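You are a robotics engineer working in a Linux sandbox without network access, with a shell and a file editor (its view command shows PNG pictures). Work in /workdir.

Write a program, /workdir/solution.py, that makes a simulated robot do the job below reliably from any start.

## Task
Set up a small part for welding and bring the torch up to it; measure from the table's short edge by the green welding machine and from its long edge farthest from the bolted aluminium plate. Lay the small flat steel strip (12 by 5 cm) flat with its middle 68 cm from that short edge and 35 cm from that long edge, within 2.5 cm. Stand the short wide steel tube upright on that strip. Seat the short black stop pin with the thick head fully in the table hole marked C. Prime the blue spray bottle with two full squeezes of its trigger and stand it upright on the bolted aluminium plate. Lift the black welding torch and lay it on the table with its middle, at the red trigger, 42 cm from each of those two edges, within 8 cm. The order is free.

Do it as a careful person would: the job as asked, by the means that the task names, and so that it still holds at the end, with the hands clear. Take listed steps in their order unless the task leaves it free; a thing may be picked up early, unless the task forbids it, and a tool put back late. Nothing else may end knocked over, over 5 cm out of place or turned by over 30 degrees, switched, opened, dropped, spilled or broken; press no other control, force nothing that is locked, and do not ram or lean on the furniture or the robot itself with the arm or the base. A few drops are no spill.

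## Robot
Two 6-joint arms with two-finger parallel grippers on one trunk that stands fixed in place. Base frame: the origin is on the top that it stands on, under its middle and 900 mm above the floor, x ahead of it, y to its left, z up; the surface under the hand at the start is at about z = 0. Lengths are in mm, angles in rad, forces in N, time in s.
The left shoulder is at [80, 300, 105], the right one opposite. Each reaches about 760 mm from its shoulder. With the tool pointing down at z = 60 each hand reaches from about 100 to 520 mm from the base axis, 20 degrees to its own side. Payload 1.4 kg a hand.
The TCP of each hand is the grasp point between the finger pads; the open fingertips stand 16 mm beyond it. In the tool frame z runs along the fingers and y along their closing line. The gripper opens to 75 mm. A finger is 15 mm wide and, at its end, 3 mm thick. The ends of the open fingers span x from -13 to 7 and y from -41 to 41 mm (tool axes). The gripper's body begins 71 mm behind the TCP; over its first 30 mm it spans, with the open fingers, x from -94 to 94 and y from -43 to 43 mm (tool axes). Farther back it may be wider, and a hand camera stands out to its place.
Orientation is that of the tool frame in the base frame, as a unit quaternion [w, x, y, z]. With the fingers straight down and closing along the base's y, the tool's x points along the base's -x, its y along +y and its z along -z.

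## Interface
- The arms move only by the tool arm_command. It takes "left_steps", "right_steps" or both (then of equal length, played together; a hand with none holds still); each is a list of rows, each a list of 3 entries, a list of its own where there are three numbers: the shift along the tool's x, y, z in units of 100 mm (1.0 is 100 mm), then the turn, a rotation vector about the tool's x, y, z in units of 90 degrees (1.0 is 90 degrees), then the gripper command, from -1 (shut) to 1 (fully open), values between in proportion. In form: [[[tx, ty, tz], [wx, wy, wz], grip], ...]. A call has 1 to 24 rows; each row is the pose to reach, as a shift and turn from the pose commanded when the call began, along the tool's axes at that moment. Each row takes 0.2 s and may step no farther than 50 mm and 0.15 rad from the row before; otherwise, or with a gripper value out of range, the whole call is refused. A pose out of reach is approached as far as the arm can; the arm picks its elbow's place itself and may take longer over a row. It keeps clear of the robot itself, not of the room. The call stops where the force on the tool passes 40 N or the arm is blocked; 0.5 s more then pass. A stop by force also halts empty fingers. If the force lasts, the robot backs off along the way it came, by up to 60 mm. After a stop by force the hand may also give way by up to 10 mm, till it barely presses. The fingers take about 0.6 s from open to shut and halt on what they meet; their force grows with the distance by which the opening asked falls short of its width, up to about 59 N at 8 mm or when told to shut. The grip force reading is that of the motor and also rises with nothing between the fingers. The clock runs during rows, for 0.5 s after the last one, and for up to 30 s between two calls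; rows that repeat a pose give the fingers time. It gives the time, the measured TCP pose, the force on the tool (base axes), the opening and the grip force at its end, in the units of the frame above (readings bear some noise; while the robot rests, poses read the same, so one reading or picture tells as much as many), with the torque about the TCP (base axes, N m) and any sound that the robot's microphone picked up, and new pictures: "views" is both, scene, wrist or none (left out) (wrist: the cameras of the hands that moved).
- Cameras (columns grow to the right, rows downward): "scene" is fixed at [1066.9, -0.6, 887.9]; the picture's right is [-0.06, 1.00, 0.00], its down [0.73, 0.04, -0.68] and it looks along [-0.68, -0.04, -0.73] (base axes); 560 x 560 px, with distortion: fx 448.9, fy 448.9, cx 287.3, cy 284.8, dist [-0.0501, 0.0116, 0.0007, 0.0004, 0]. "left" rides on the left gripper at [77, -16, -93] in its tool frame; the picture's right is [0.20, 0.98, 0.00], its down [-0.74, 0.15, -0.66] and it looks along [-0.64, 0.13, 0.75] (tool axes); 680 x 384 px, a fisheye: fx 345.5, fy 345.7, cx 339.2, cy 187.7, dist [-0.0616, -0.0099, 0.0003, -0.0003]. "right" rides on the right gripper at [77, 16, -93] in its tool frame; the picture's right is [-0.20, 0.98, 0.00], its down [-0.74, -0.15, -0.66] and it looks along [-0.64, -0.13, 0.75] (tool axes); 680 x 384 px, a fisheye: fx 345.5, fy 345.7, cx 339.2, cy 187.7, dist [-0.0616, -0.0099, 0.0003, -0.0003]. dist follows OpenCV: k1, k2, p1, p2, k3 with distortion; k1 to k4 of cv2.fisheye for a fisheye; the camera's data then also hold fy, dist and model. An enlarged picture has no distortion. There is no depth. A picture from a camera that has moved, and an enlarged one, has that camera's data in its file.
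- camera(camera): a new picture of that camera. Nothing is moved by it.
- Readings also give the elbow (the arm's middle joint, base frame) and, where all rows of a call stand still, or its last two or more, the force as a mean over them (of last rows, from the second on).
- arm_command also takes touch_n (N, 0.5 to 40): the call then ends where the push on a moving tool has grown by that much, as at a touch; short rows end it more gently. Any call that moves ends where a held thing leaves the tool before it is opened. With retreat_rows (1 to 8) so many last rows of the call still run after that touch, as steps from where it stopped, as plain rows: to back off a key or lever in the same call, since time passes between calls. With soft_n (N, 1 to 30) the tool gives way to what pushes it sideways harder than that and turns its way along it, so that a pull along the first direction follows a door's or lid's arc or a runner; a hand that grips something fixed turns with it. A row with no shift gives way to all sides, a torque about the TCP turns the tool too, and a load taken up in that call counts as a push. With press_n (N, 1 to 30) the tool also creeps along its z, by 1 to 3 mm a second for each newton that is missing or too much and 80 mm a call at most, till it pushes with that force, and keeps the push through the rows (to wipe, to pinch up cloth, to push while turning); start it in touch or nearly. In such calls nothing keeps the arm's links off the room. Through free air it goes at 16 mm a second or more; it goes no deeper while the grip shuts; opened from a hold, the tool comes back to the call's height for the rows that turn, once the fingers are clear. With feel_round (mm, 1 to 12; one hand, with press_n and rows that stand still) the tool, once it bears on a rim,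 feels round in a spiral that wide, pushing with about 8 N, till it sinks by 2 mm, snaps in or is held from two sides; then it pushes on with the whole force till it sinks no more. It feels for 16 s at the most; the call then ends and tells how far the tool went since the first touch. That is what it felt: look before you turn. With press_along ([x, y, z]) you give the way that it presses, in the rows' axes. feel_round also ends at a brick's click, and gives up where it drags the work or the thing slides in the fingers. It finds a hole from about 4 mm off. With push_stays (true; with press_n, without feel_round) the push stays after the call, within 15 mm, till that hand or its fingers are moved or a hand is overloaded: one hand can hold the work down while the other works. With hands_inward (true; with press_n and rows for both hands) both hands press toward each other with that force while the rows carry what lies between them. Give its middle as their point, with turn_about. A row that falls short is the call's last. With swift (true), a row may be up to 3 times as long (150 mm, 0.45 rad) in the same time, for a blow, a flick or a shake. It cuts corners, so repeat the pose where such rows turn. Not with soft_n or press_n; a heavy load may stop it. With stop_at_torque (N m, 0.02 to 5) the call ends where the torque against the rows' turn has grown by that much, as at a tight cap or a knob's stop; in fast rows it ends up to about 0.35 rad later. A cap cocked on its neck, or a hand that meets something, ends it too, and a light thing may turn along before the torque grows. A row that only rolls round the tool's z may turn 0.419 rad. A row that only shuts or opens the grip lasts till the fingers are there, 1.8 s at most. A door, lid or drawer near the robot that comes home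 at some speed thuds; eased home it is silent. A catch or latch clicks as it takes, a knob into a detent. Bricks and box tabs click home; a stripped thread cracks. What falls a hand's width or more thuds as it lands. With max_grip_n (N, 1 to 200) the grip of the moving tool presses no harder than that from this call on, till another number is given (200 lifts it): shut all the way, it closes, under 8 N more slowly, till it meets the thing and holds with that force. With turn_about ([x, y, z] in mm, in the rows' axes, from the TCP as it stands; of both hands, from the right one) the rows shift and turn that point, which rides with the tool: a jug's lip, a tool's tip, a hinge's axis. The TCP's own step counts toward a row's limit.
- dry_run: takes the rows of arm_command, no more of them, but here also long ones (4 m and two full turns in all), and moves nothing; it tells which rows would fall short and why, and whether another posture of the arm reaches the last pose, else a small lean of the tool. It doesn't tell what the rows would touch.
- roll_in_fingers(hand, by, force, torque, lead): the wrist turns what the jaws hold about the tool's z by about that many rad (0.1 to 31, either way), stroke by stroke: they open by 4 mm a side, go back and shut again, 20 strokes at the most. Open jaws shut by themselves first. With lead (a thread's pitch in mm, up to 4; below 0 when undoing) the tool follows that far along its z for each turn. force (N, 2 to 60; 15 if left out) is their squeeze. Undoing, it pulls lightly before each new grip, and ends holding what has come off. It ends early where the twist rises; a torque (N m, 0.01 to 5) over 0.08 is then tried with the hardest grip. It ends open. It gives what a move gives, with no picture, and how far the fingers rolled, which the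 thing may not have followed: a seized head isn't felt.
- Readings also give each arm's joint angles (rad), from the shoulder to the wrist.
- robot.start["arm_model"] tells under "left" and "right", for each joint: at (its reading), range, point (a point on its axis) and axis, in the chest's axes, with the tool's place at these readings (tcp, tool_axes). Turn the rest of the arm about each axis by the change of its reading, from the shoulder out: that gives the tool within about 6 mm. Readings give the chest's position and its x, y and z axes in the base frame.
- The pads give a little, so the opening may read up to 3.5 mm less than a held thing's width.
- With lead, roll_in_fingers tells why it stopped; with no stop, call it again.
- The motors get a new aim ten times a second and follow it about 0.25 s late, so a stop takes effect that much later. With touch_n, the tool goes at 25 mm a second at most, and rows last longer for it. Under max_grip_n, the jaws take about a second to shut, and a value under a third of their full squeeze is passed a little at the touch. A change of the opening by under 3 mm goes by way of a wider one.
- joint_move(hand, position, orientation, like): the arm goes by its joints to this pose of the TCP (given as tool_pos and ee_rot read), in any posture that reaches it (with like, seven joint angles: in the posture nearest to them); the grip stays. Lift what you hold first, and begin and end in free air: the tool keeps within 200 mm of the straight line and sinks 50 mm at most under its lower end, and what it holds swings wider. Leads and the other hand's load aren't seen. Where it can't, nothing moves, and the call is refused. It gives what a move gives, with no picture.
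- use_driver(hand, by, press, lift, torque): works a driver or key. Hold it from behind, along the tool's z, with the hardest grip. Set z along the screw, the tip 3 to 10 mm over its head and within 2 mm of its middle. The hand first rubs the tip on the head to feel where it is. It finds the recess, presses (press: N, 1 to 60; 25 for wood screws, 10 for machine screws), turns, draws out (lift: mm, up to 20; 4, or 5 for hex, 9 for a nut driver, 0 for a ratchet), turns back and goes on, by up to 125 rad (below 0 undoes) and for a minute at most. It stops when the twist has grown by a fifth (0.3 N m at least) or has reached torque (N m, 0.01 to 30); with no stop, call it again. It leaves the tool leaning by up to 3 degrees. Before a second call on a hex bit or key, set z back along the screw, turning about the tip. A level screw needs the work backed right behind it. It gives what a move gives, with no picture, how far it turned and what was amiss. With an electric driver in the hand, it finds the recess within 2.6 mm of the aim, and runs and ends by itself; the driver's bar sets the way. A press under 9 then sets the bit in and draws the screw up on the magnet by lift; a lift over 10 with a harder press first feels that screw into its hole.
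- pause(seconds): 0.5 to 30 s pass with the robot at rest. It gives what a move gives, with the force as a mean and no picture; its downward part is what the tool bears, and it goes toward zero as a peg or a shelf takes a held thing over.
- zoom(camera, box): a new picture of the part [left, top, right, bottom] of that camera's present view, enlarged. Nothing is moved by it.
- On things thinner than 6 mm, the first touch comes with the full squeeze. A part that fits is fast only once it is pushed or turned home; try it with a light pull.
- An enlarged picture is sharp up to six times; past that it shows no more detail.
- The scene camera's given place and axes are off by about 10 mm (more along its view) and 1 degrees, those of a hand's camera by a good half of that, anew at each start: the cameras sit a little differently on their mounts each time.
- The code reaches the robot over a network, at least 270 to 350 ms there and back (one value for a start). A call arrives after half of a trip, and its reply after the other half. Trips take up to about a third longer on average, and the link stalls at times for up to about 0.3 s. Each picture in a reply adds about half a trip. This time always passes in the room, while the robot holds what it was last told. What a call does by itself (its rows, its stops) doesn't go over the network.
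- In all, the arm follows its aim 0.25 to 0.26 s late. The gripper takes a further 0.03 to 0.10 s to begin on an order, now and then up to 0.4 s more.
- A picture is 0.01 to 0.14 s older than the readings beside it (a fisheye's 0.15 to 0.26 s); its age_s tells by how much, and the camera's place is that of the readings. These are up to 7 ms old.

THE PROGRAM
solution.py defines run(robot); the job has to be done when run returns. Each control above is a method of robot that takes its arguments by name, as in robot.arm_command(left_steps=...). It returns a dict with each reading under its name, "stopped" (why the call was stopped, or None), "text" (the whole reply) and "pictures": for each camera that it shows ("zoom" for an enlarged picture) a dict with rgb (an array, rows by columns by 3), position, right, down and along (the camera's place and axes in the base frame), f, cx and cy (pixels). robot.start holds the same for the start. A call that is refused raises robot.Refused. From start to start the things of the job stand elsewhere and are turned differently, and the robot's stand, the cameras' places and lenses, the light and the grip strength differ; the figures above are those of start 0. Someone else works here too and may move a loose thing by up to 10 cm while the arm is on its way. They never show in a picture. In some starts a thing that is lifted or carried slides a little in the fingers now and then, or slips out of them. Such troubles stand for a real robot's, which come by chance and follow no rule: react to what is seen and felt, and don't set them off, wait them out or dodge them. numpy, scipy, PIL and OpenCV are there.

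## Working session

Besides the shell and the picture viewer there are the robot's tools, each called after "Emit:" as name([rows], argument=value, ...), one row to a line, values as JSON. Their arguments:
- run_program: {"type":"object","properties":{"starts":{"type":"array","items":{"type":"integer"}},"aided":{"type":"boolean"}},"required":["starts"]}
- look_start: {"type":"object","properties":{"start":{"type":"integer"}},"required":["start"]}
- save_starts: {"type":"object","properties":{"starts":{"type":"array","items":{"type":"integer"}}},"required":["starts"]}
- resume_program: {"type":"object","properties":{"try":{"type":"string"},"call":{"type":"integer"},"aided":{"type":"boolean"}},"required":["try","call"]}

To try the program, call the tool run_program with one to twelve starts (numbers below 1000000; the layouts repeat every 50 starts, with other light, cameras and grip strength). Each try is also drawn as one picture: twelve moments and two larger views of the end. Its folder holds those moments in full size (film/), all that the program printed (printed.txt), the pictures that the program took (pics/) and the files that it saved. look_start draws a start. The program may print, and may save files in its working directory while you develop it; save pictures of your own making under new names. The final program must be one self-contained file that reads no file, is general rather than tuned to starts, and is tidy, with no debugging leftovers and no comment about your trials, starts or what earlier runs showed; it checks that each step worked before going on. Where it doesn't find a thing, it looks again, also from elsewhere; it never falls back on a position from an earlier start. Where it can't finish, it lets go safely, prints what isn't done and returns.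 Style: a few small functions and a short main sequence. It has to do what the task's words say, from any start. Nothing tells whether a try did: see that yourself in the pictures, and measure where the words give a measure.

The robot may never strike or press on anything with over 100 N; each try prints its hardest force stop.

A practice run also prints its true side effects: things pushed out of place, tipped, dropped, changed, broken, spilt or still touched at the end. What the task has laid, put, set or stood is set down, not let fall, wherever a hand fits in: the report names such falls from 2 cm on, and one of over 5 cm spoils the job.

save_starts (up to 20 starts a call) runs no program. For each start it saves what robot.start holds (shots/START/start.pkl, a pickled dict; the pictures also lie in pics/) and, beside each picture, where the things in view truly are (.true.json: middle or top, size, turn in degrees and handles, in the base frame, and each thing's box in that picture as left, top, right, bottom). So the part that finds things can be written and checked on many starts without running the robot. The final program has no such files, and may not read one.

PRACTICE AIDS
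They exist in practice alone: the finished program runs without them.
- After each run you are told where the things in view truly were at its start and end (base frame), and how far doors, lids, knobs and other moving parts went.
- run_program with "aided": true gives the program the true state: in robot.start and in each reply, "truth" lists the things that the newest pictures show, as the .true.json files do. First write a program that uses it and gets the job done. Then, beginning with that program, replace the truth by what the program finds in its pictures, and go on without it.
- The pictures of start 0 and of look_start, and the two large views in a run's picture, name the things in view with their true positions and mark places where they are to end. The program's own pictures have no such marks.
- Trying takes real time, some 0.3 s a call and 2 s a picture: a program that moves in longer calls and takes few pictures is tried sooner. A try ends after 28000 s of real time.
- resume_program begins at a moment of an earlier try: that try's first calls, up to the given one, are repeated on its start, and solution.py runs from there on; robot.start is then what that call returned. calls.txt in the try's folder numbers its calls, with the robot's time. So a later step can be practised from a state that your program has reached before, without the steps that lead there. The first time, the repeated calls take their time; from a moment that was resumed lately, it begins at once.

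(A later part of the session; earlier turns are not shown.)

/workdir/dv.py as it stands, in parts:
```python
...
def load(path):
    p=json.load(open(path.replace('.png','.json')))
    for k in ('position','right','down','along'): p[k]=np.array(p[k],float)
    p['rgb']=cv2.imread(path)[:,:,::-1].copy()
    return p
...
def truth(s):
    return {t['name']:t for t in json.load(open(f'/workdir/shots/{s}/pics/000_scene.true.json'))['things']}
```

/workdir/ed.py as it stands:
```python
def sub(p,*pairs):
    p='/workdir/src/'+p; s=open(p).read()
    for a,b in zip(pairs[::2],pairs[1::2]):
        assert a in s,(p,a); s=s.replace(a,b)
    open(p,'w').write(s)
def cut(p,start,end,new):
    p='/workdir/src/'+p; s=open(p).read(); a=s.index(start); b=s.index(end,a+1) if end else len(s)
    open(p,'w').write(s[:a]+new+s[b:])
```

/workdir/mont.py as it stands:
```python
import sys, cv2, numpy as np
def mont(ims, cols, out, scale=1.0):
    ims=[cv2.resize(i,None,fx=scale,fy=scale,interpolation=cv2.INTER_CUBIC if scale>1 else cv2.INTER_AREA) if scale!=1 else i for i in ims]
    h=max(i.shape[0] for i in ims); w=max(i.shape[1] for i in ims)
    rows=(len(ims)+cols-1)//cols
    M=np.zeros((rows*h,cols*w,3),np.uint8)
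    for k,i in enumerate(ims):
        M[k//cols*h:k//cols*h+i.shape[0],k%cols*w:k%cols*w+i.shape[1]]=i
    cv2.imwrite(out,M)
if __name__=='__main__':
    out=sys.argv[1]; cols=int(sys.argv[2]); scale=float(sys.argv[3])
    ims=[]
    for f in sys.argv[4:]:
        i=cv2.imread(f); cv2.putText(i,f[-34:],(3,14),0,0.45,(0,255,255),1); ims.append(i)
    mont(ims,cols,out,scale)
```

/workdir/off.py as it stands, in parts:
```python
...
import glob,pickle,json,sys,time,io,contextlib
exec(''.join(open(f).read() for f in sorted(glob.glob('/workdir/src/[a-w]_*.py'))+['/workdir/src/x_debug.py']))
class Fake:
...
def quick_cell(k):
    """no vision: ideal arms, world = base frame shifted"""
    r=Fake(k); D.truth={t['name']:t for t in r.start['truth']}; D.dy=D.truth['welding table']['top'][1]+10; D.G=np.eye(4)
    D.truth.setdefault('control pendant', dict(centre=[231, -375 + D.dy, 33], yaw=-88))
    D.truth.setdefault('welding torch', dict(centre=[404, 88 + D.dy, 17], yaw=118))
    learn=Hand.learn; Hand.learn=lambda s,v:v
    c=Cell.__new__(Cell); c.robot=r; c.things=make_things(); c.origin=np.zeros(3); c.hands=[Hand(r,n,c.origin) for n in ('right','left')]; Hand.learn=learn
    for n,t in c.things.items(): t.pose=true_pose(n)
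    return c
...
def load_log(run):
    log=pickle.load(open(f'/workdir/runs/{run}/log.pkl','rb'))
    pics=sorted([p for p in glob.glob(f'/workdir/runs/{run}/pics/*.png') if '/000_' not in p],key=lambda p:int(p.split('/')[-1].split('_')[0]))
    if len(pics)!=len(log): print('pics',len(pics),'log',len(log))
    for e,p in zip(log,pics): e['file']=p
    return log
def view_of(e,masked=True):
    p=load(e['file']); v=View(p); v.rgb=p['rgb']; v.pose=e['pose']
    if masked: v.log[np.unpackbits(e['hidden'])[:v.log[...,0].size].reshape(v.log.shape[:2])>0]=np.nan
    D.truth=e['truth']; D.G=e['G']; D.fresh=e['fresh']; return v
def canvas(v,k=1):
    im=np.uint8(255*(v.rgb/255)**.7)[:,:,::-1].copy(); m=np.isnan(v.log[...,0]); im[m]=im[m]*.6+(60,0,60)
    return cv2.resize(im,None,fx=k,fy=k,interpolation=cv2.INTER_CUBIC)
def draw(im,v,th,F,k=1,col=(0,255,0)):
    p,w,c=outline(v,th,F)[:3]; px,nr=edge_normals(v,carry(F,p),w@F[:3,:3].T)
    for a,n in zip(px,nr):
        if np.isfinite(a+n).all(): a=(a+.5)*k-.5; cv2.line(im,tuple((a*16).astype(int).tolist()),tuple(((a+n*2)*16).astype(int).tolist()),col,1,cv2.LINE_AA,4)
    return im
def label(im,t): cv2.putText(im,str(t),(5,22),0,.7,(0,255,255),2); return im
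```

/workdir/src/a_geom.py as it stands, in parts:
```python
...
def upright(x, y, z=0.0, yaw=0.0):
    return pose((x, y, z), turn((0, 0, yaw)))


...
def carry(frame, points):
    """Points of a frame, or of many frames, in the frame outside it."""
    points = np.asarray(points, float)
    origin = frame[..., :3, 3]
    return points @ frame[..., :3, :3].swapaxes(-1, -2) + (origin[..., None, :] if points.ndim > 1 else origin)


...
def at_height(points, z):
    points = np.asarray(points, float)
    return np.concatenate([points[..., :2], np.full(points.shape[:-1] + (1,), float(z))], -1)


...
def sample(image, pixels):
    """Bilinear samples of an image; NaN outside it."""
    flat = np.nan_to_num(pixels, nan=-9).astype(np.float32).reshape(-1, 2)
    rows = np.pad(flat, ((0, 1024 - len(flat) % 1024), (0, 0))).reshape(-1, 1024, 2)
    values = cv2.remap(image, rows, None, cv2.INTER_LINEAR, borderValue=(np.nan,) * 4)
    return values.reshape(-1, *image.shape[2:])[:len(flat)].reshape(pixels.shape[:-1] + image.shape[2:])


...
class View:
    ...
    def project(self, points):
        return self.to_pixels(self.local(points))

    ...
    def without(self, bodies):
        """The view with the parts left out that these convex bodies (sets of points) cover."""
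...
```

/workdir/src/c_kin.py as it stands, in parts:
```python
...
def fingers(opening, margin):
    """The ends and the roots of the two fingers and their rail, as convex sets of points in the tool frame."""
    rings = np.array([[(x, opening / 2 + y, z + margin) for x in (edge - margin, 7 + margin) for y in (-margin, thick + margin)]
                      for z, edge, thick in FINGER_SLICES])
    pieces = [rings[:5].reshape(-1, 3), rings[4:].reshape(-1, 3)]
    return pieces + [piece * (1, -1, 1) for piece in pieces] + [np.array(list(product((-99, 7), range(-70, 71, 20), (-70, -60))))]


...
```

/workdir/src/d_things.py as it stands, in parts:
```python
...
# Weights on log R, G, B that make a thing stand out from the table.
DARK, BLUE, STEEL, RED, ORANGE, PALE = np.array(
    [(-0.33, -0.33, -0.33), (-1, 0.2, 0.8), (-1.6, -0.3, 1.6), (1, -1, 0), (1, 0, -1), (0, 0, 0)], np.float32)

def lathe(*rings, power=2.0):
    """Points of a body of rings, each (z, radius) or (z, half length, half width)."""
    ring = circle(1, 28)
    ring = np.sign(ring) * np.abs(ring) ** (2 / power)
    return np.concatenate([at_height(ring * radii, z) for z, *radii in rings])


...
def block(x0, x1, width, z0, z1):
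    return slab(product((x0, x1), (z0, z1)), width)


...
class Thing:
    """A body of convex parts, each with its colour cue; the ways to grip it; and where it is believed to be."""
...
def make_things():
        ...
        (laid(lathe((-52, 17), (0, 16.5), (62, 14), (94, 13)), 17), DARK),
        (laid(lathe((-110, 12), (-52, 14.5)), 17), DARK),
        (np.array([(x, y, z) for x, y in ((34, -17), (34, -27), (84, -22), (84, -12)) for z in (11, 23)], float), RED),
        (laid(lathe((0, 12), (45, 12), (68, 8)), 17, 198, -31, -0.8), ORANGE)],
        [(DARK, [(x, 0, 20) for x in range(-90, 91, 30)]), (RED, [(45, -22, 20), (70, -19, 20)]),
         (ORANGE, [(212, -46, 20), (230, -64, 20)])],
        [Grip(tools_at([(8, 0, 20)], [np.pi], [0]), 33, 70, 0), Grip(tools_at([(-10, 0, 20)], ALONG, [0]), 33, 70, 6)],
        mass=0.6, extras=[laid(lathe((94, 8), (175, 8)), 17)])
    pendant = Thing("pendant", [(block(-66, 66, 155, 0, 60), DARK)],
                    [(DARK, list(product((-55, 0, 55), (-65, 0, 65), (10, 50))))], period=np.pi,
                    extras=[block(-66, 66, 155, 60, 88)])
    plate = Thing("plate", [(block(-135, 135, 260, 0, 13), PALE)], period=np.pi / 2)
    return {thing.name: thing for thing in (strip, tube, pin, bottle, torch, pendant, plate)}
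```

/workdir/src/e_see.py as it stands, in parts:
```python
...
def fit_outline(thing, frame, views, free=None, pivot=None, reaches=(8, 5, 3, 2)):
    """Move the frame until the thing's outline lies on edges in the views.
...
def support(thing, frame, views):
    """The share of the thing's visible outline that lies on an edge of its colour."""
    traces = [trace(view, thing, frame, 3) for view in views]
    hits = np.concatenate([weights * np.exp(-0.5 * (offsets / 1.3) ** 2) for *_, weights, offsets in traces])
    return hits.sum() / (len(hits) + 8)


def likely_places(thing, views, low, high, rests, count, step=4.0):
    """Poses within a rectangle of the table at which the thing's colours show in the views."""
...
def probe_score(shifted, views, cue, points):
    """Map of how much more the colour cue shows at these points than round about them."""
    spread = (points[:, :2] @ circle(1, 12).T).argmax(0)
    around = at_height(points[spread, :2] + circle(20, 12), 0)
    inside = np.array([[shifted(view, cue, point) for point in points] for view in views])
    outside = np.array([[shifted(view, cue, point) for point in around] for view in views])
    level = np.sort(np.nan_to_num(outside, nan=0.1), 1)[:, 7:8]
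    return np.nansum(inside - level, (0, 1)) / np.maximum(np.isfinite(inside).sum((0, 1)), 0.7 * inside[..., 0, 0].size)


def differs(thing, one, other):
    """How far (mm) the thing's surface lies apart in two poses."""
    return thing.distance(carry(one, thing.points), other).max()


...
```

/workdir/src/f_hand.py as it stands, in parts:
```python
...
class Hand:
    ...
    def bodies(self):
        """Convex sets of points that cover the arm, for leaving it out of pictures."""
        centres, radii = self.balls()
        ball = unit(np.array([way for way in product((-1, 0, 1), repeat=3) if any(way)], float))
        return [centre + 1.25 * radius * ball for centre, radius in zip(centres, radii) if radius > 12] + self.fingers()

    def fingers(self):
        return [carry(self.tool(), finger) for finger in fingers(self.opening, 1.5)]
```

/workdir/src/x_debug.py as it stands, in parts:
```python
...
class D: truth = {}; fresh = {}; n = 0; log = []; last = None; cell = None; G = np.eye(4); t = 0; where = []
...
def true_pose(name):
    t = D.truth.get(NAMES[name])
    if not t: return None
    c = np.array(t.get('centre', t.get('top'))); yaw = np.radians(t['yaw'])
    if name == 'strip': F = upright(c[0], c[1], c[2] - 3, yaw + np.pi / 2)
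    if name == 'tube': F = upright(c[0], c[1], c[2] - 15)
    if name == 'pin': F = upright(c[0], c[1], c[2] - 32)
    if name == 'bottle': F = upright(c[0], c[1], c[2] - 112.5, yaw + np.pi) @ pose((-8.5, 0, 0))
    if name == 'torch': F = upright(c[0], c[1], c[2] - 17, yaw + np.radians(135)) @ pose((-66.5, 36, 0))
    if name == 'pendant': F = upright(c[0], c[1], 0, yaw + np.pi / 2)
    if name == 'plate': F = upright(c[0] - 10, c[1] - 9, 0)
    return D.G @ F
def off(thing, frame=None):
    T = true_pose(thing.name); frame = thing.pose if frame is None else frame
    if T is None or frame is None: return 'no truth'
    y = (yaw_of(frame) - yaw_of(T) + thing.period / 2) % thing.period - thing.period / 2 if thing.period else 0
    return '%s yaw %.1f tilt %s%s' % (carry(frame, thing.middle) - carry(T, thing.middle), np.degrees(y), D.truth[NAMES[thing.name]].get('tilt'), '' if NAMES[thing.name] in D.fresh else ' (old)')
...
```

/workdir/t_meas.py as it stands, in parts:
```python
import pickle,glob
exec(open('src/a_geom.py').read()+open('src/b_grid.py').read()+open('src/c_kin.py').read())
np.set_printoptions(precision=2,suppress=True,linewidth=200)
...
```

View /workdir/viz/a.png

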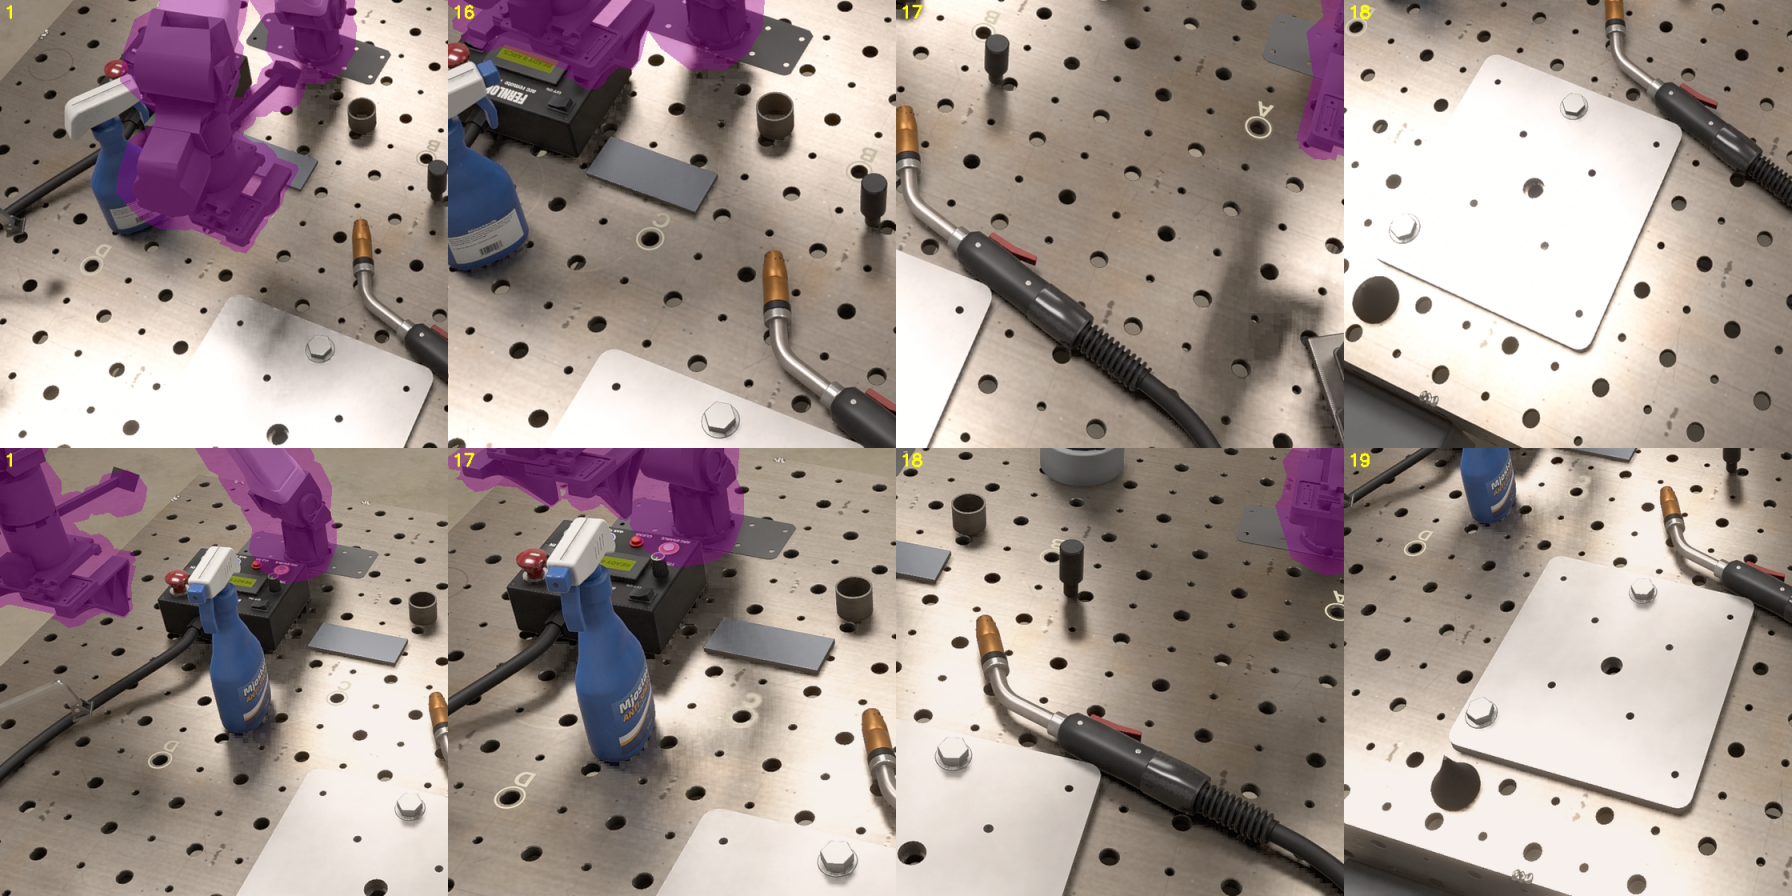

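View /workdir/viz/b.png

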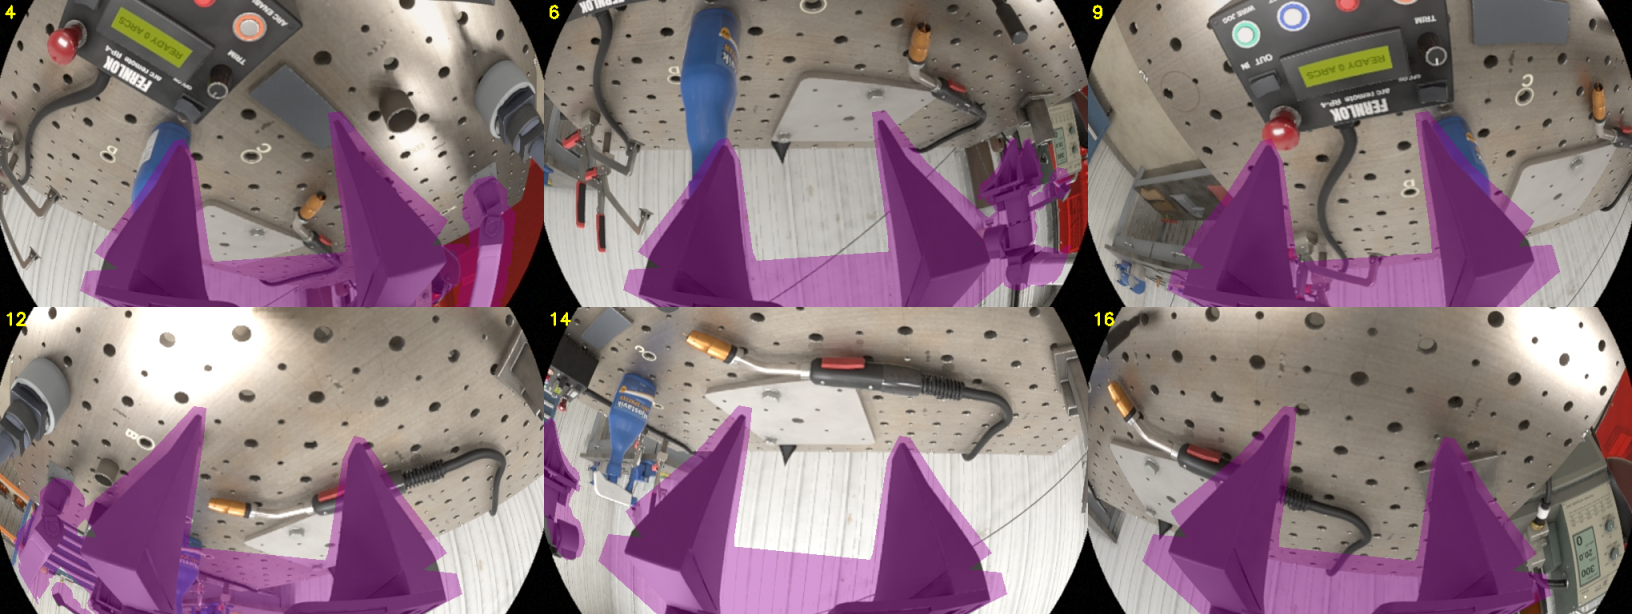

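```bash
cd /workdir; python3 - <<'E'
from ed import *
sub('c_kin.py','product((-99, 7), range(-70, 71, 20), (-70, -60))','product((-99, 6), range(-70, 71, 20), (-75, -68))')
sub('f_hand.py','''        return [centre + 1.25 * radius * ball for centre, radius in zip(centres, radii) if radius > 12] + self.fingers()''',
'''        arm = [centre + 1.25 * radius * ball for centre, radius in zip(centres, radii) if radius > 12]
        return arm + self.fingers() + [self.foot + np.array(list(product((-45, 45), (-110, 110), (0, 10))))]''')
E
cat > t_search.py <<'E'
from off import *
runs=sorted(glob.glob('runs/016_*'))
name=sys.argv[1]; mode=sys.argv[2]
for r in runs:
    log=load_log(r[5:]); V=[view_of(e) for e in log]; T=make_things(); O=D.G[:3,3]
    first=log[0]['truth']; D.truth.setdefault('control pendant', dict(centre=[231, -375 + D.truth['welding table']['top'][1]+10, 33], yaw=-88))
    for n in T: T[n].pose=true_pose(n)
    order=['bottle','pendant','torch','pin','strip','tube']; th=T[name]
    views={'first':V[:1],'scene':V[-3:-1],'all':V[1:-1],'wrist':V[1:-3]}[mode]
    views=[v.without([b for n in order[:order.index(name)] if n!='strip' for b in T[n].bodies()]) for v in views]
    t0=time.time(); out=[]
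    G=likely_places(th,views,O[:2]+(110,-480),O[:2]+(540,330),th.rests[:1],5); t1=time.time()
    for g in G:
        f=fit_outline(th,g,views); out.append('%s%.2f(%.0f)'%('*' if differs(th,f,th.pose)<12 else '',support(th,f,views),differs(th,f,th.pose)))
    f=fit_outline(th,th.pose,views)
    print(r[-2:],'%.1f %.1fs'%(t1-t0,time.time()-t1),' '.join(out),'| %.2f'%support(th,f,views),off(th,f)[:34])
E
(python3 t_search.py bottle first > /tmp/1 2>&1; python3 t_search.py pendant all >/tmp/3 2>&1) & python3 t_search.py bottle all > /tmp/2 2>&1; wait; tail -n 12 /tmp/1 /tmp/2 /tmp/3
```

```text
==> /tmp/1 <==
52 0.4 0.7s *0.78(2) *0.76(2) 0.26(39) 0.32(40) *0.71(3) | 0.78 [0.4 0.5 0. ] yaw -1.0 tilt 0
53 0.4 0.7s *0.77(1) *0.78(1) 0.25(30) *0.78(1) 0.36(29) | 0.78 [-0.1 -0.4  0. ] yaw -0.8 tilt 0
54 0.4 0.7s 0.37(52) *0.78(1) 0.38(52) 0.32(24) 0.41(46) | 0.78 [0.3 1.  0. ] yaw 0.0 tilt 0
58 0.3 0.7s *0.70(1) 0.38(39) *0.70(1) 0.37(29) 0.38(39) | 0.70 [-0.8  0.   0. ] yaw -0.7 tilt 0
60 0.4 0.8s *0.74(1) *0.52(11) 0.52(26) 0.38(22) 0.23(72) | 0.74 [0.3 1.  0. ] yaw 0.1 tilt 0
64 0.3 0.7s *0.75(2) 0.37(27) 0.30(44) *0.74(2) 0.23(52) | 0.75 [1.2 0.5 0. ] yaw -0.2 tilt 0
66 0.4 0.7s 0.19(53) 0.22(74) 0.33(20) 0.24(71) 0.22(57) | 0.54 [-0.4 -0.   0. ] yaw 0.6 tilt 0
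68 0.4 0.7s 0.40(41) 0.32(74) 0.38(40) *0.58(2) 0.30(58) | 0.58 [0.6 1.1 0. ] yaw 0.0 tilt 0
71 0.3 0.7s 0.41(35) *0.74(2) *0.75(2) 0.18(32) 0.13(32) | 0.75 [ 0.6  1.3 -0. ] yaw -0.4 tilt 0
73 0.3 0.6s 0.46(27) *0.69(3) 0.06(64) 0.02(62) 0.52(28) | 0.69 [-1.9 -0.3 -0. ] yaw 1.8 tilt 0
75 0.4 0.7s *0.80(2) 0.23(29) 0.23(37) 0.23(76) 0.43(29) | 0.80 [ 1.   0.1 -0. ] yaw 0.8 tilt 0
79 0.4 0.7s *0.80(2) *0.80(2) *0.46(7) 0.29(21) 0.32(28) | 0.80 [0.7 0.4 0. ] yaw -0.8 tilt 0

==> /tmp/2 <==
52 2.6 3.9s *0.65(2) *0.65(2) 0.49(27) *0.65(2) *0.65(2) | 0.62 [ 0.9  0.8 -0. ] yaw -0.7 tilt 0
53 2.8 5.4s *0.68(1) *0.68(1) *0.68(1) *0.68(1) *0.68(1) | 0.66 [ 0.4 -0.1  0. ] yaw -0.1 tilt 0
54 2.5 5.4s *0.70(1) *0.70(1) *0.70(1) 0.22(41) 0.23(42) | 0.69 [0.3 0.4 0. ] yaw 0.6 tilt 0
58 2.8 6.2s *0.64(1) 0.25(44) 0.26(40) 0.27(42) 0.33(41) | 0.64 [ 0.9 -0.5 -0. ] yaw 0.9 tilt 0
60 2.8 5.5s *0.63(2) *0.59(2) *0.63(2) *0.61(1) *0.63(1) | 0.62 [0.4 0.6 0. ] yaw 0.6 tilt 0
64 2.7 5.4s *0.65(1) *0.65(1) 0.50(28) *0.56(3) 0.24(37) | 0.64 [0.5 0.1 0. ] yaw -0.3 tilt 0
66 2.7 5.7s 0.41(13) *0.59(2) 0.53(28) *0.59(2) *0.59(2) | 0.59 [ 1.6 -0.  -0. ] yaw 0.2 tilt 0
68 2.8 5.5s *0.66(2) 0.44(28) *0.66(2) *0.66(2) *0.50(7) | 0.67 [ 0.3 -0.1 -0. ] yaw 2.1 tilt 0
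71 2.8 5.3s *0.66(1) *0.66(1) 0.40(27) 0.44(19) 0.48(27) | 0.64 [0.9 1.  0. ] yaw 0.2 tilt 0
73 2.8 4.9s *0.68(2) *0.68(2) *0.68(2) *0.68(2) *0.68(2) | 0.69 [ 0.9  0.8 -0. ] yaw 1.3 tilt 0
75 3.0 5.1s *0.68(2) *0.67(2) *0.67(2) 0.52(28) 0.26(38) | 0.67 [ 1.6  0.2 -0. ] yaw 0.6 tilt 0
79 2.6 5.0s 0.28(49) *0.70(1) 0.21(36) *0.70(1) *0.70(1) | 0.68 [ 0.9  0.1 -0. ] yaw 0.1 tilt 0

==> /tmp/3 <==
52 1.3 1.2s 0.13(564) 0.11(549) 0.10(555) 0.13(541) 0.11(354) | 0.36 [-3.1  0.3  0. ] yaw -0.7 tilt 0
53 1.2 1.4s 0.11(537) 0.12(563) 0.14(579) 0.10(561) 0.12(573) | 0.48 [-12.5   0.1   0. ] yaw -0.2 tilt 
54 1.3 1.3s 0.12(564) 0.12(582) 0.13(571) 0.13(546) 0.13(685) | 0.37 [-4.1 -1.5  0. ] yaw 0.1 tilt 0
58 1.4 1.5s 0.10(592) 0.11(588) 0.08(608) 0.10(593) 0.10(614) | 0.33 [-8.9  0.8  0. ] yaw -1.6 tilt 0
60 1.3 1.4s 0.11(548) 0.10(572) 0.56(17) 0.12(660) 0.11(665) | 0.40 [-3.8 -0.4  0. ] yaw 0.1 tilt 0 (o
64 1.3 1.5s 0.13(549) 0.10(587) 0.09(607) 0.09(697) 0.10(587) | 0.34 [-6.1  0.3  0. ] yaw 1.7 tilt 0
66 1.3 1.5s 0.09(576) 0.09(584) 0.19(71) 0.11(672) 0.19(41) | 0.33 [-8.9  0.2  0. ] yaw -2.9 tilt 0
68 1.3 1.4s 0.12(537) 0.13(524) 0.11(535) 0.11(558) 0.10(563) | 0.32 [-7.8  1.   0. ] yaw 3.3 tilt 0
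71 1.3 1.5s 0.13(68) 0.09(593) 0.12(586) 0.11(546) 0.13(579) | 0.36 [-3.7 -0.5 -0. ] yaw -0.2 tilt 0 (
73 1.3 1.5s 0.11(532) 0.12(543) 0.10(606) 0.10(552) 0.11(536) | 0.35 [-3.2 -0.   0. ] yaw -0.5 tilt 0
75 1.3 1.5s 0.12(546) 0.13(550) 0.19(48) 0.13(89) 0.09(539) | 0.36 [-3.4 -0.1  0. ] yaw 0.3 tilt 0 (o
79 1.2 1.5s 0.08(521) 0.11(543) 0.10(599) 0.16(577) 0.11(536) | 0.40 [-2.8  0.5  0. ] yaw -0.7 tilt 0
```

```bash
cd /workdir; python3 - <<'E'
from off import *
import json
for t in json.load(open('/workdir/shots/0/pics/000_scene.true.json'))['things']+json.load(open('/workdir/shots/0/pics/000_right.true.json'))['things']:
    if 'pendant' in t['name'] or 'stop b' in t['name'] or 'knob' in t['name']: print(t)
ims=[]
for r,ks in (('016_start71',(3,7)),('016_start68',(3,))):
  log=load_log(r)
  for k in ks:
    v=view_of(log[k],False); F=true_pose('pendant'); 
    for z in ((55,) if k==3 else (0,55)):
        g=np.stack(np.meshgrid(np.arange(-100,100,.5),np.arange(-100,100,.5),indexing='ij'),-1); im=np.uint8(255*(np.nan_to_num(sample(v.rgb.astype(np.float32),v.project(carry(F,at_height(g,z)))))/255)**.6)[:,:,::-1].copy()
        for a in range(0,400,40): im[a,::4]=(0,255,255); im[::4,a]=(0,255,255)
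        ims.append(label(im,'%d z%d'%(k,z)))
print(F)
mont(ims,4,'viz/a.png',1)
E
```

```text
{'name': 'pendant power switch', 'centre': [262.0, -314.0, 64.0], 'handles': [[262.0, -315.0, 67.0]], 'moves': 'turns', 'axis': [1.0, 0.03, 0.0], 'pivot': [262.0, -314.0, 62.0], 'now': 12.0, 'shut_open': [-12.0, 12.0]}
{'name': 'voltage trim knob', 'centre': [222.0, -314.0, 71.0], 'handles': [[222.0, -314.0, 75.0]], 'moves': 'turns', 'axis': [0.0, 0.0, -1.0], 'pivot': [222.0, -314.0, 60.0], 'now': -0.0, 'shut_open': [-90.0, 90.0]}
{'name': 'emergency stop button', 'centre': [262.0, -429.0, 79.0], 'handles': [[262.0, -429.0, 83.0]], 'moves': 'slides', 'axis': [0.0, 0.0, -1.0], 'now': 0.0, 'shut_open': [0.0, 5.0], 'box': [130, 246, 140, 257]}
{'name': 'control pendant', 'centre': [231.0, -375.0, 33.0], 'size': [155.0, 142.0, 66.0], 'yaw': -88.0, 'tilt': 0, 'foot_top_z': [0.0, 66.0], 'box': [128, 233, 192, 277]}
{'name': 'pendant power switch', 'centre': [262.0, -314.0, 64.0], 'handles': [[262.0, -315.0, 67.0]], 'moves': 'turns', 'axis': [1.0, 0.03, 0.0], 'pivot': [262.0, -314.0, 62.0], 'now': 12.0, 'shut_open': [-12.0, 12.0], 'box': [252, 19, 302, 58]}
{'name': 'voltage trim knob', 'centre': [222.0, -314.0, 71.0], 'handles': [[222.0, -314.0, 75.0]], 'moves': 'turns', 'axis': [0.0, 0.0, -1.0], 'pivot': [222.0, -314.0, 60.0], 'now': -0.0, 'shut_open': [-90.0, 90.0], 'box': [227, -50, 273, -14]}
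{'name': 'emergency stop button', 'centre': [262.0, -429.0, 79.0], 'handles': [[262.0, -429.0, 83.0]], 'moves': 'slides', 'axis': [0.0, 0.0, -1.0], 'now': 0.0, 'shut_open': [0.0, 5.0], 'box': [76, 95, 123, 149]}
{'name': 'control pendant', 'centre': [231.0, -375.0, 33.0], 'size': [155.0, 142.0, 66.0], 'yaw': -88.0, 'tilt': 0, 'foot_top_z': [0.0, 66.0], 'box': [14, -142, 329, 155]}
[[   1.    -0.     0.   204. ]
 [   0.     1.     0.  -390.8]
 [   0.     0.     1.     0. ]
 [   0.     0.     0.     1. ]]
```

View /workdir/viz/a.png

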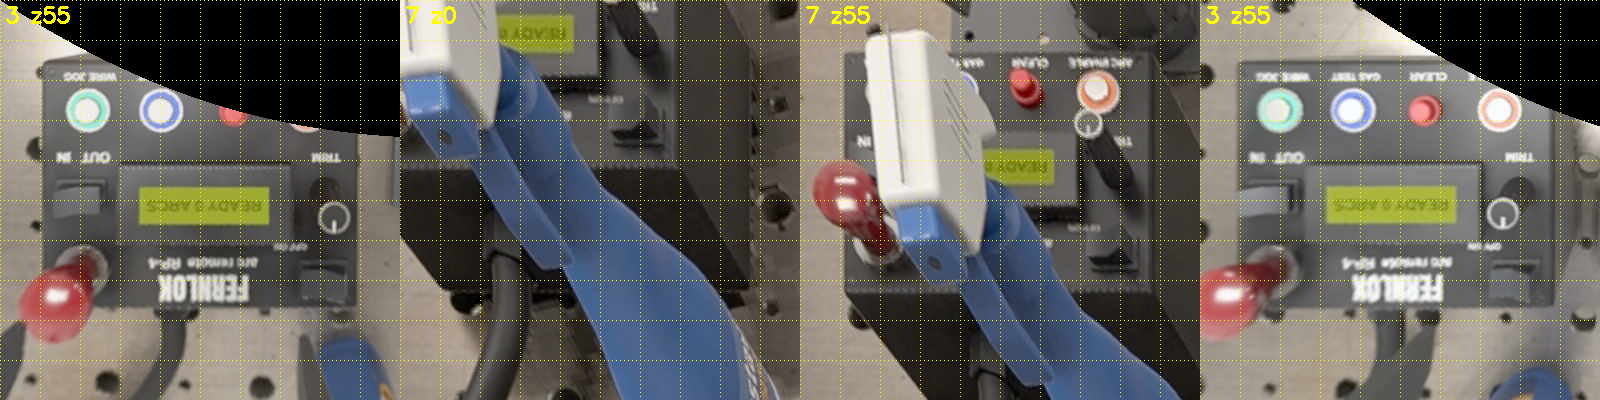

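```bash
cd /workdir; python3 - <<'E'
from ed import *
cut('d_things.py','    pendant = Thing','    plate = Thing','''    pendant = Thing(
        "pendant", [(block(-60, 60, 150, 0, 60), DARK)],
        [(LIME, [(10, y, 66) for y in (-24, -12, 0, 12, 24)]), (RED, [(42, -54, 80), (42, -54, 88)])],
        extras=[block(-60, 60, 150, 60, 70), lathe((60, 9), (84, 9)) + (2, 61, 0), lathe((60, 17), (92, 17)) + (42, -54, 0)])
''')
sub('d_things.py','DARK, BLUE, STEEL, RED, ORANGE, PALE = np.array(\n    [(-0.33, -0.33, -0.33), (-1, 0.2, 0.8), (-1.6, -0.3, 1.6), (1, -1, 0), (1, 0, -1), (0, 0, 0)], np.float32)',
'DARK, BLUE, STEEL, RED, ORANGE, LIME, PALE = np.float32(\n    [(-0.33, -0.33, -0.33), (-1, 0.2, 0.8), (-1.6, -0.3, 1.6), (1, -1, 0), (1, 0, -1), (-0.6, 1.3, -0.7), (0, 0, 0)])')
sub('x_debug.py',"upright(c[0], c[1], 0, yaw + np.pi / 2)","upright(c[0] - 11, c[1], 0, yaw + np.pi / 2)")
sub('e_see.py','0.7 * inside[..., 0, 0].size)','0.7 * len(points) * np.sqrt(len(views)))')
E
(python3 t_search.py pendant all >/tmp/1 2>&1; python3 t_search.py pin all >/tmp/3 2>&1; python3 t_search.py tube all >/tmp/5 2>&1) & python3 t_search.py torch all > /tmp/2 2>&1;  python3 t_search.py strip all >/tmp/4 2>&1; wait; tail -n 12 /tmp/[1-5]
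```

```text
==> /tmp/1 <==
52 3.2 1.2s *0.61(3) 0.42(13) *0.62(3) 0.29(33) 0.22(26) | 0.62 [1.1 1.3 0. ] yaw 0.8 tilt 0
53 3.1 2.0s *0.58(2) *0.58(2) *0.58(2) *0.58(2) 0.30(23) | 0.58 [0.7 1.9 0. ] yaw 0.3 tilt 0 (old)
54 4.6 2.3s *0.60(2) *0.61(2) *0.60(2) 0.22(23) 0.33(25) | 0.60 [ 1.1  1.1 -0. ] yaw 0.4 tilt 0
58 3.2 1.6s *0.57(2) *0.57(2) 0.24(21) 0.25(28) 0.12(134) | 0.56 [ 0.8  1.5 -0. ] yaw 0.6 tilt 0
60 4.4 2.0s *0.63(2) *0.63(1) *0.38(7) 0.25(53) 0.25(25) | 0.63 [0.4 1.3 0. ] yaw -0.2 tilt 0 (old
64 3.0 1.9s *0.55(2) *0.55(2) 0.25(22) 0.33(22) 0.18(40) | 0.55 [0.8 1.7 0. ] yaw 0.2 tilt 0
66 3.0 1.5s *0.63(1) *0.63(1) 0.26(16) *0.63(1) 0.23(38) | 0.63 [0.9 0.1 0. ] yaw 0.4 tilt 0
68 3.2 2.2s *0.54(3) *0.54(3) *0.53(2) 0.31(22) 0.19(21) | 0.53 [ 1.6  0.6 -0. ] yaw 1.0 tilt 0
71 3.6 1.6s *0.62(1) *0.62(1) 0.28(17) 0.19(51) 0.25(33) | 0.62 [0.6 1.3 0. ] yaw -0.1 tilt 0 (old
73 3.7 2.3s *0.57(2) *0.57(2) *0.57(2) 0.26(31) 0.23(22) | 0.57 [ 1.   1.5 -0. ] yaw 0.3 tilt 0
75 3.2 2.0s *0.59(1) *0.59(1) 0.22(46) 0.29(13) 0.24(33) | 0.59 [ 0.7 -0.5  0. ] yaw 0.2 tilt 0 (o
79 3.1 1.5s *0.60(3) *0.60(3) 0.29(20) 0.27(34) 0.24(36) | 0.60 [0.8 2.  0. ] yaw 0.5 tilt 0

==> /tmp/2 <==
52 4.9 2.5s 0.36(14) *0.49(6) 0.18(317) 0.20(302) 0.22(302) | 0.49 [-4.8 -0.9  0. ] yaw -0.5 tilt 90
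53 4.8 2.7s 0.40(13) *0.48(6) 0.31(49) 0.11(67) 0.13(54) | 0.48 [-5.2 -1.5 -0. ] yaw -0.4 tilt 90
54 4.8 2.9s 0.33(15) *0.51(6) 0.16(78) 0.25(73) 0.22(51) | 0.51 [-5.5 -0.6  0. ] yaw -0.6 tilt 90
58 6.2 3.6s 0.38(13) *0.48(6) 0.25(304) 0.23(303) 0.22(300) | 0.48 [-4.9 -0.9 -0. ] yaw -0.5 tilt 90
60 5.1 4.1s 0.35(21) *0.48(6) 0.30(42) 0.22(71) 0.18(38) | 0.48 [-5.  -1.6  0. ] yaw -0.7 tilt 90
64 5.0 3.4s *0.41(11) *0.49(6) 0.21(301) 0.25(303) 0.27(305) | 0.49 [-4.7 -1.3  0. ] yaw -0.7 tilt 90
66 6.2 3.7s 0.33(17) *0.47(6) 0.30(38) 0.15(64) 0.20(73) | 0.47 [-4.8 -1.8 -0. ] yaw -0.5 tilt 90
68 5.1 3.2s *0.51(6) 0.33(19) 0.20(302) 0.23(304) 0.21(46) | 0.51 [-5.4 -1.1  0. ] yaw -0.5 tilt 90
71 6.1 3.0s 0.40(14) *0.48(6) 0.18(299) 0.33(39) 0.21(79) | 0.49 [-4.7 -1.4  0. ] yaw -0.7 tilt 90
73 4.7 2.4s 0.40(12) *0.50(6) 0.18(302) 0.21(303) 0.24(302) | 0.50 [-5.4 -0.8  0. ] yaw -0.5 tilt 90
75 5.6 2.5s 0.36(13) *0.45(6) 0.12(101) 0.11(72) 0.16(47) | 0.46 [-5.1 -1.5  0. ] yaw -0.4 tilt 90
79 4.4 3.4s 0.37(14) *0.48(6) 0.25(305) 0.22(75) 0.14(98) | 0.48 [-4.6 -1.2  0. ] yaw -0.7 tilt 90

==> /tmp/3 <==
52 0.3 1.2s *0.84(1) 0.25(421) 0.20(142) 0.23(302) 0.15(62) | 0.84 [0.2 0.6 0. ] yaw 0.0 tilt 0
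53 0.4 1.3s *0.88(1) 0.25(408) 0.13(337) 0.31(523) 0.31(542) | 0.88 [0.4 0.7 0. ] yaw 0.0 tilt 0
54 0.4 1.4s *0.81(1) 0.29(181) 0.07(292) 0.26(425) 0.13(376) | 0.81 [0.1 0.6 0. ] yaw 0.0 tilt 0
58 0.4 1.3s *0.85(0) 0.17(433) 0.17(194) 0.10(327) 0.19(24) | 0.84 [0.1 0.4 0. ] yaw 0.0 tilt 0
60 0.4 1.6s *0.86(1) 0.22(147) 0.28(410) 0.13(335) 0.27(292) | 0.86 [0.1 0.7 0. ] yaw 0.0 tilt 0
64 0.5 1.5s *0.90(1) 0.31(135) 0.23(411) 0.13(287) 0.23(24) | 0.90 [0.5 0.6 0. ] yaw 0.0 tilt 0
66 0.3 1.5s *0.84(1) 0.19(409) 0.11(167) 0.19(431) 0.15(239) | 0.84 [0.3 0.7 0. ] yaw 0.0 tilt 0
68 0.3 1.2s *0.83(1) 0.26(122) 0.24(407) 0.25(456) 0.10(171) | 0.83 [0.2 0.9 0. ] yaw 0.0 tilt 0
71 0.5 1.5s *0.87(1) 0.26(124) 0.24(108) 0.28(537) 0.11(334) | 0.87 [0.3 0.8 0. ] yaw 0.0 tilt 0
73 0.3 1.6s *0.84(1) 0.31(300) 0.21(412) 0.12(148) 0.29(317) | 0.84 [0.4 0.8 0. ] yaw 0.0 tilt 0
75 0.5 1.9s *0.82(1) 0.12(335) 0.20(417) 0.17(158) 0.14(213) | 0.82 [0.5 0.8 0. ] yaw 0.0 tilt 0
79 0.3 1.2s *0.86(1) 0.24(433) 0.29(412) 0.11(323) 0.24(222) | 0.86 [0.3 0.7 0. ] yaw 0.0 tilt 0

==> /tmp/4 <==
52 1.6 1.6s *0.68(3) *0.68(3) 0.39(25) 0.39(26) *0.68(3) | 0.68 [2.2 1.1 0. ] yaw 0.6 tilt 0
53 1.6 1.5s *0.60(1) *0.60(1) 0.35(27) *0.60(1) 0.35(27) | 0.60 [1.  0.8 0. ] yaw -0.0 tilt 0
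54 1.3 1.3s *0.76(2) *0.76(2) 0.49(25) *0.76(2) 0.49(25) | 0.76 [1.2 1.  0. ] yaw -0.4 tilt 0
58 1.2 1.1s *0.66(2) *0.66(2) *0.66(2) *0.66(2) *0.65(2) | 0.65 [1.7 1.5 0. ] yaw 0.2 tilt 0
60 1.1 1.3s *0.60(1) *0.60(1) *0.60(1) 0.37(26) 0.23(13) | 0.60 [1.2 0.9 0. ] yaw 0.3 tilt 0
64 1.1 1.8s *0.57(1) *0.57(1) *0.57(1) *0.56(2) 0.30(30) | 0.57 [1.3 1.  0. ] yaw -0.0 tilt 0
66 1.5 1.7s *0.63(2) *0.64(2) *0.63(2) 0.08(42) 0.21(16) | 0.63 [1.5 0.7 0. ] yaw 0.1 tilt 0
68 1.3 1.9s *0.66(1) *0.66(2) *0.66(1) 0.38(27) *0.66(1) | 0.66 [1.2 0.1 0. ] yaw 0.1 tilt 0
71 1.6 1.5s *0.65(1) *0.65(1) *0.65(1) *0.65(1) *0.51(4) | 0.65 [1.2 0.6 0. ] yaw 0.1 tilt 0
73 1.6 2.0s *0.61(4) *0.61(3) 0.33(33) 0.33(30) 0.16(22) | 0.61 [ 2.5  0.8 -0. ] yaw 1.1 tilt 0
75 1.3 1.1s *0.60(2) *0.60(2) *0.60(2) *0.42(12) *0.30(9) | 0.60 [1.7 1.1 0. ] yaw 0.5 tilt 0
79 1.0 1.2s *0.70(2) *0.70(2) 0.16(32) 0.42(21) 0.16(32) | 0.70 [ 1.8  1.1 -0. ] yaw 0.2 tilt 0

==> /tmp/5 <==
52 0.2 1.2s 0.36(352) 0.29(518) 0.30(298) 0.19(333) 0.28(404) | 0.55 [0.8 0.4 0. ] yaw 0.0 tilt 0
53 0.2 1.4s 0.20(493) 0.28(350) 0.30(457) 0.26(309) 0.30(219) | 0.60 [1.5 0.2 0. ] yaw 0.0 tilt 0
54 0.2 1.4s *0.62(2) *0.59(3) 0.37(357) 0.37(342) 0.24(320) | 0.62 [ 0.7 -1.9  0. ] yaw 0.0 tilt 0
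58 0.2 1.0s *0.56(1) 0.20(328) 0.33(385) 0.24(376) 0.28(447) | 0.55 [0.6 1.  0. ] yaw 0.0 tilt 0
60 0.2 1.2s *0.60(1) *0.59(1) 0.36(451) 0.33(314) 0.20(348) | 0.60 [1.  0.9 0. ] yaw 0.0 tilt 0
64 0.2 1.1s *0.68(1) 0.19(322) 0.28(453) 0.29(277) 0.29(370) | 0.68 [0.9 0.9 0. ] yaw 0.0 tilt 0
66 0.3 1.2s 0.24(542) 0.30(413) 0.19(607) 0.28(455) 0.27(516) | 0.56 [2.7 1.3 0. ] yaw 0.0 tilt 0
68 0.3 1.5s *0.61(1) 0.45(358) 0.32(381) 0.30(333) 0.19(360) | 0.61 [0.8 0.7 0. ] yaw 0.0 tilt 0
71 0.2 1.1s *0.61(1) *0.61(1) 0.30(455) 0.21(318) 0.24(384) | 0.61 [0.9 1.1 0. ] yaw 0.0 tilt 0
73 0.2 1.1s 0.41(373) 0.31(304) 0.20(332) 0.42(417) 0.30(192) | 0.57 [0.8 0.7 0. ] yaw 0.0 tilt 0
75 0.3 1.1s *0.54(1) 0.30(321) 0.26(494) 0.23(455) 0.17(357) | 0.54 [0.7 1.1 0. ] yaw 0.0 tilt 0
79 0.2 1.1s *0.39(5) 0.22(232) 0.34(362) 0.38(395) 0.35(213) | 0.50 [0.7 0.7 0. ] yaw 0.0 tilt 0
```

```bash
cd /workdir; cat > t_b.py <<'E'
from off import *
T=make_things(); ims=[]; name=sys.argv[1]; S=int(sys.argv[2]); k=int(sys.argv[3])
for r in sys.argv[4:]:
    log=load_log(r); n=0
    V=[view_of(e) for e in log]; F=true_pose(name); F=fit_outline(T[name],F,V[1:-1])
    for e,v in zip(log,V):
        c=v.project(carry(F,T[name].middle))
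        if np.isfinite(sample(v.log,c)).all() and n<5:
            im=canvas(v,k); draw(im,v,T[name],F,k); n+=1
            ims.append(label(cv2.getRectSubPix(im,(S,S),((c+.5)*k).tolist()),'%s %.2f'%(e['call'],support(T[name],F,[v]))))
mont(ims,1600//S,'viz/a.png',1)
E
python3 t_b.py tube 200 3 016_start52 016_start53 016_start66 016_start73 016_start79 016_start64
```

```text
(no output)
```

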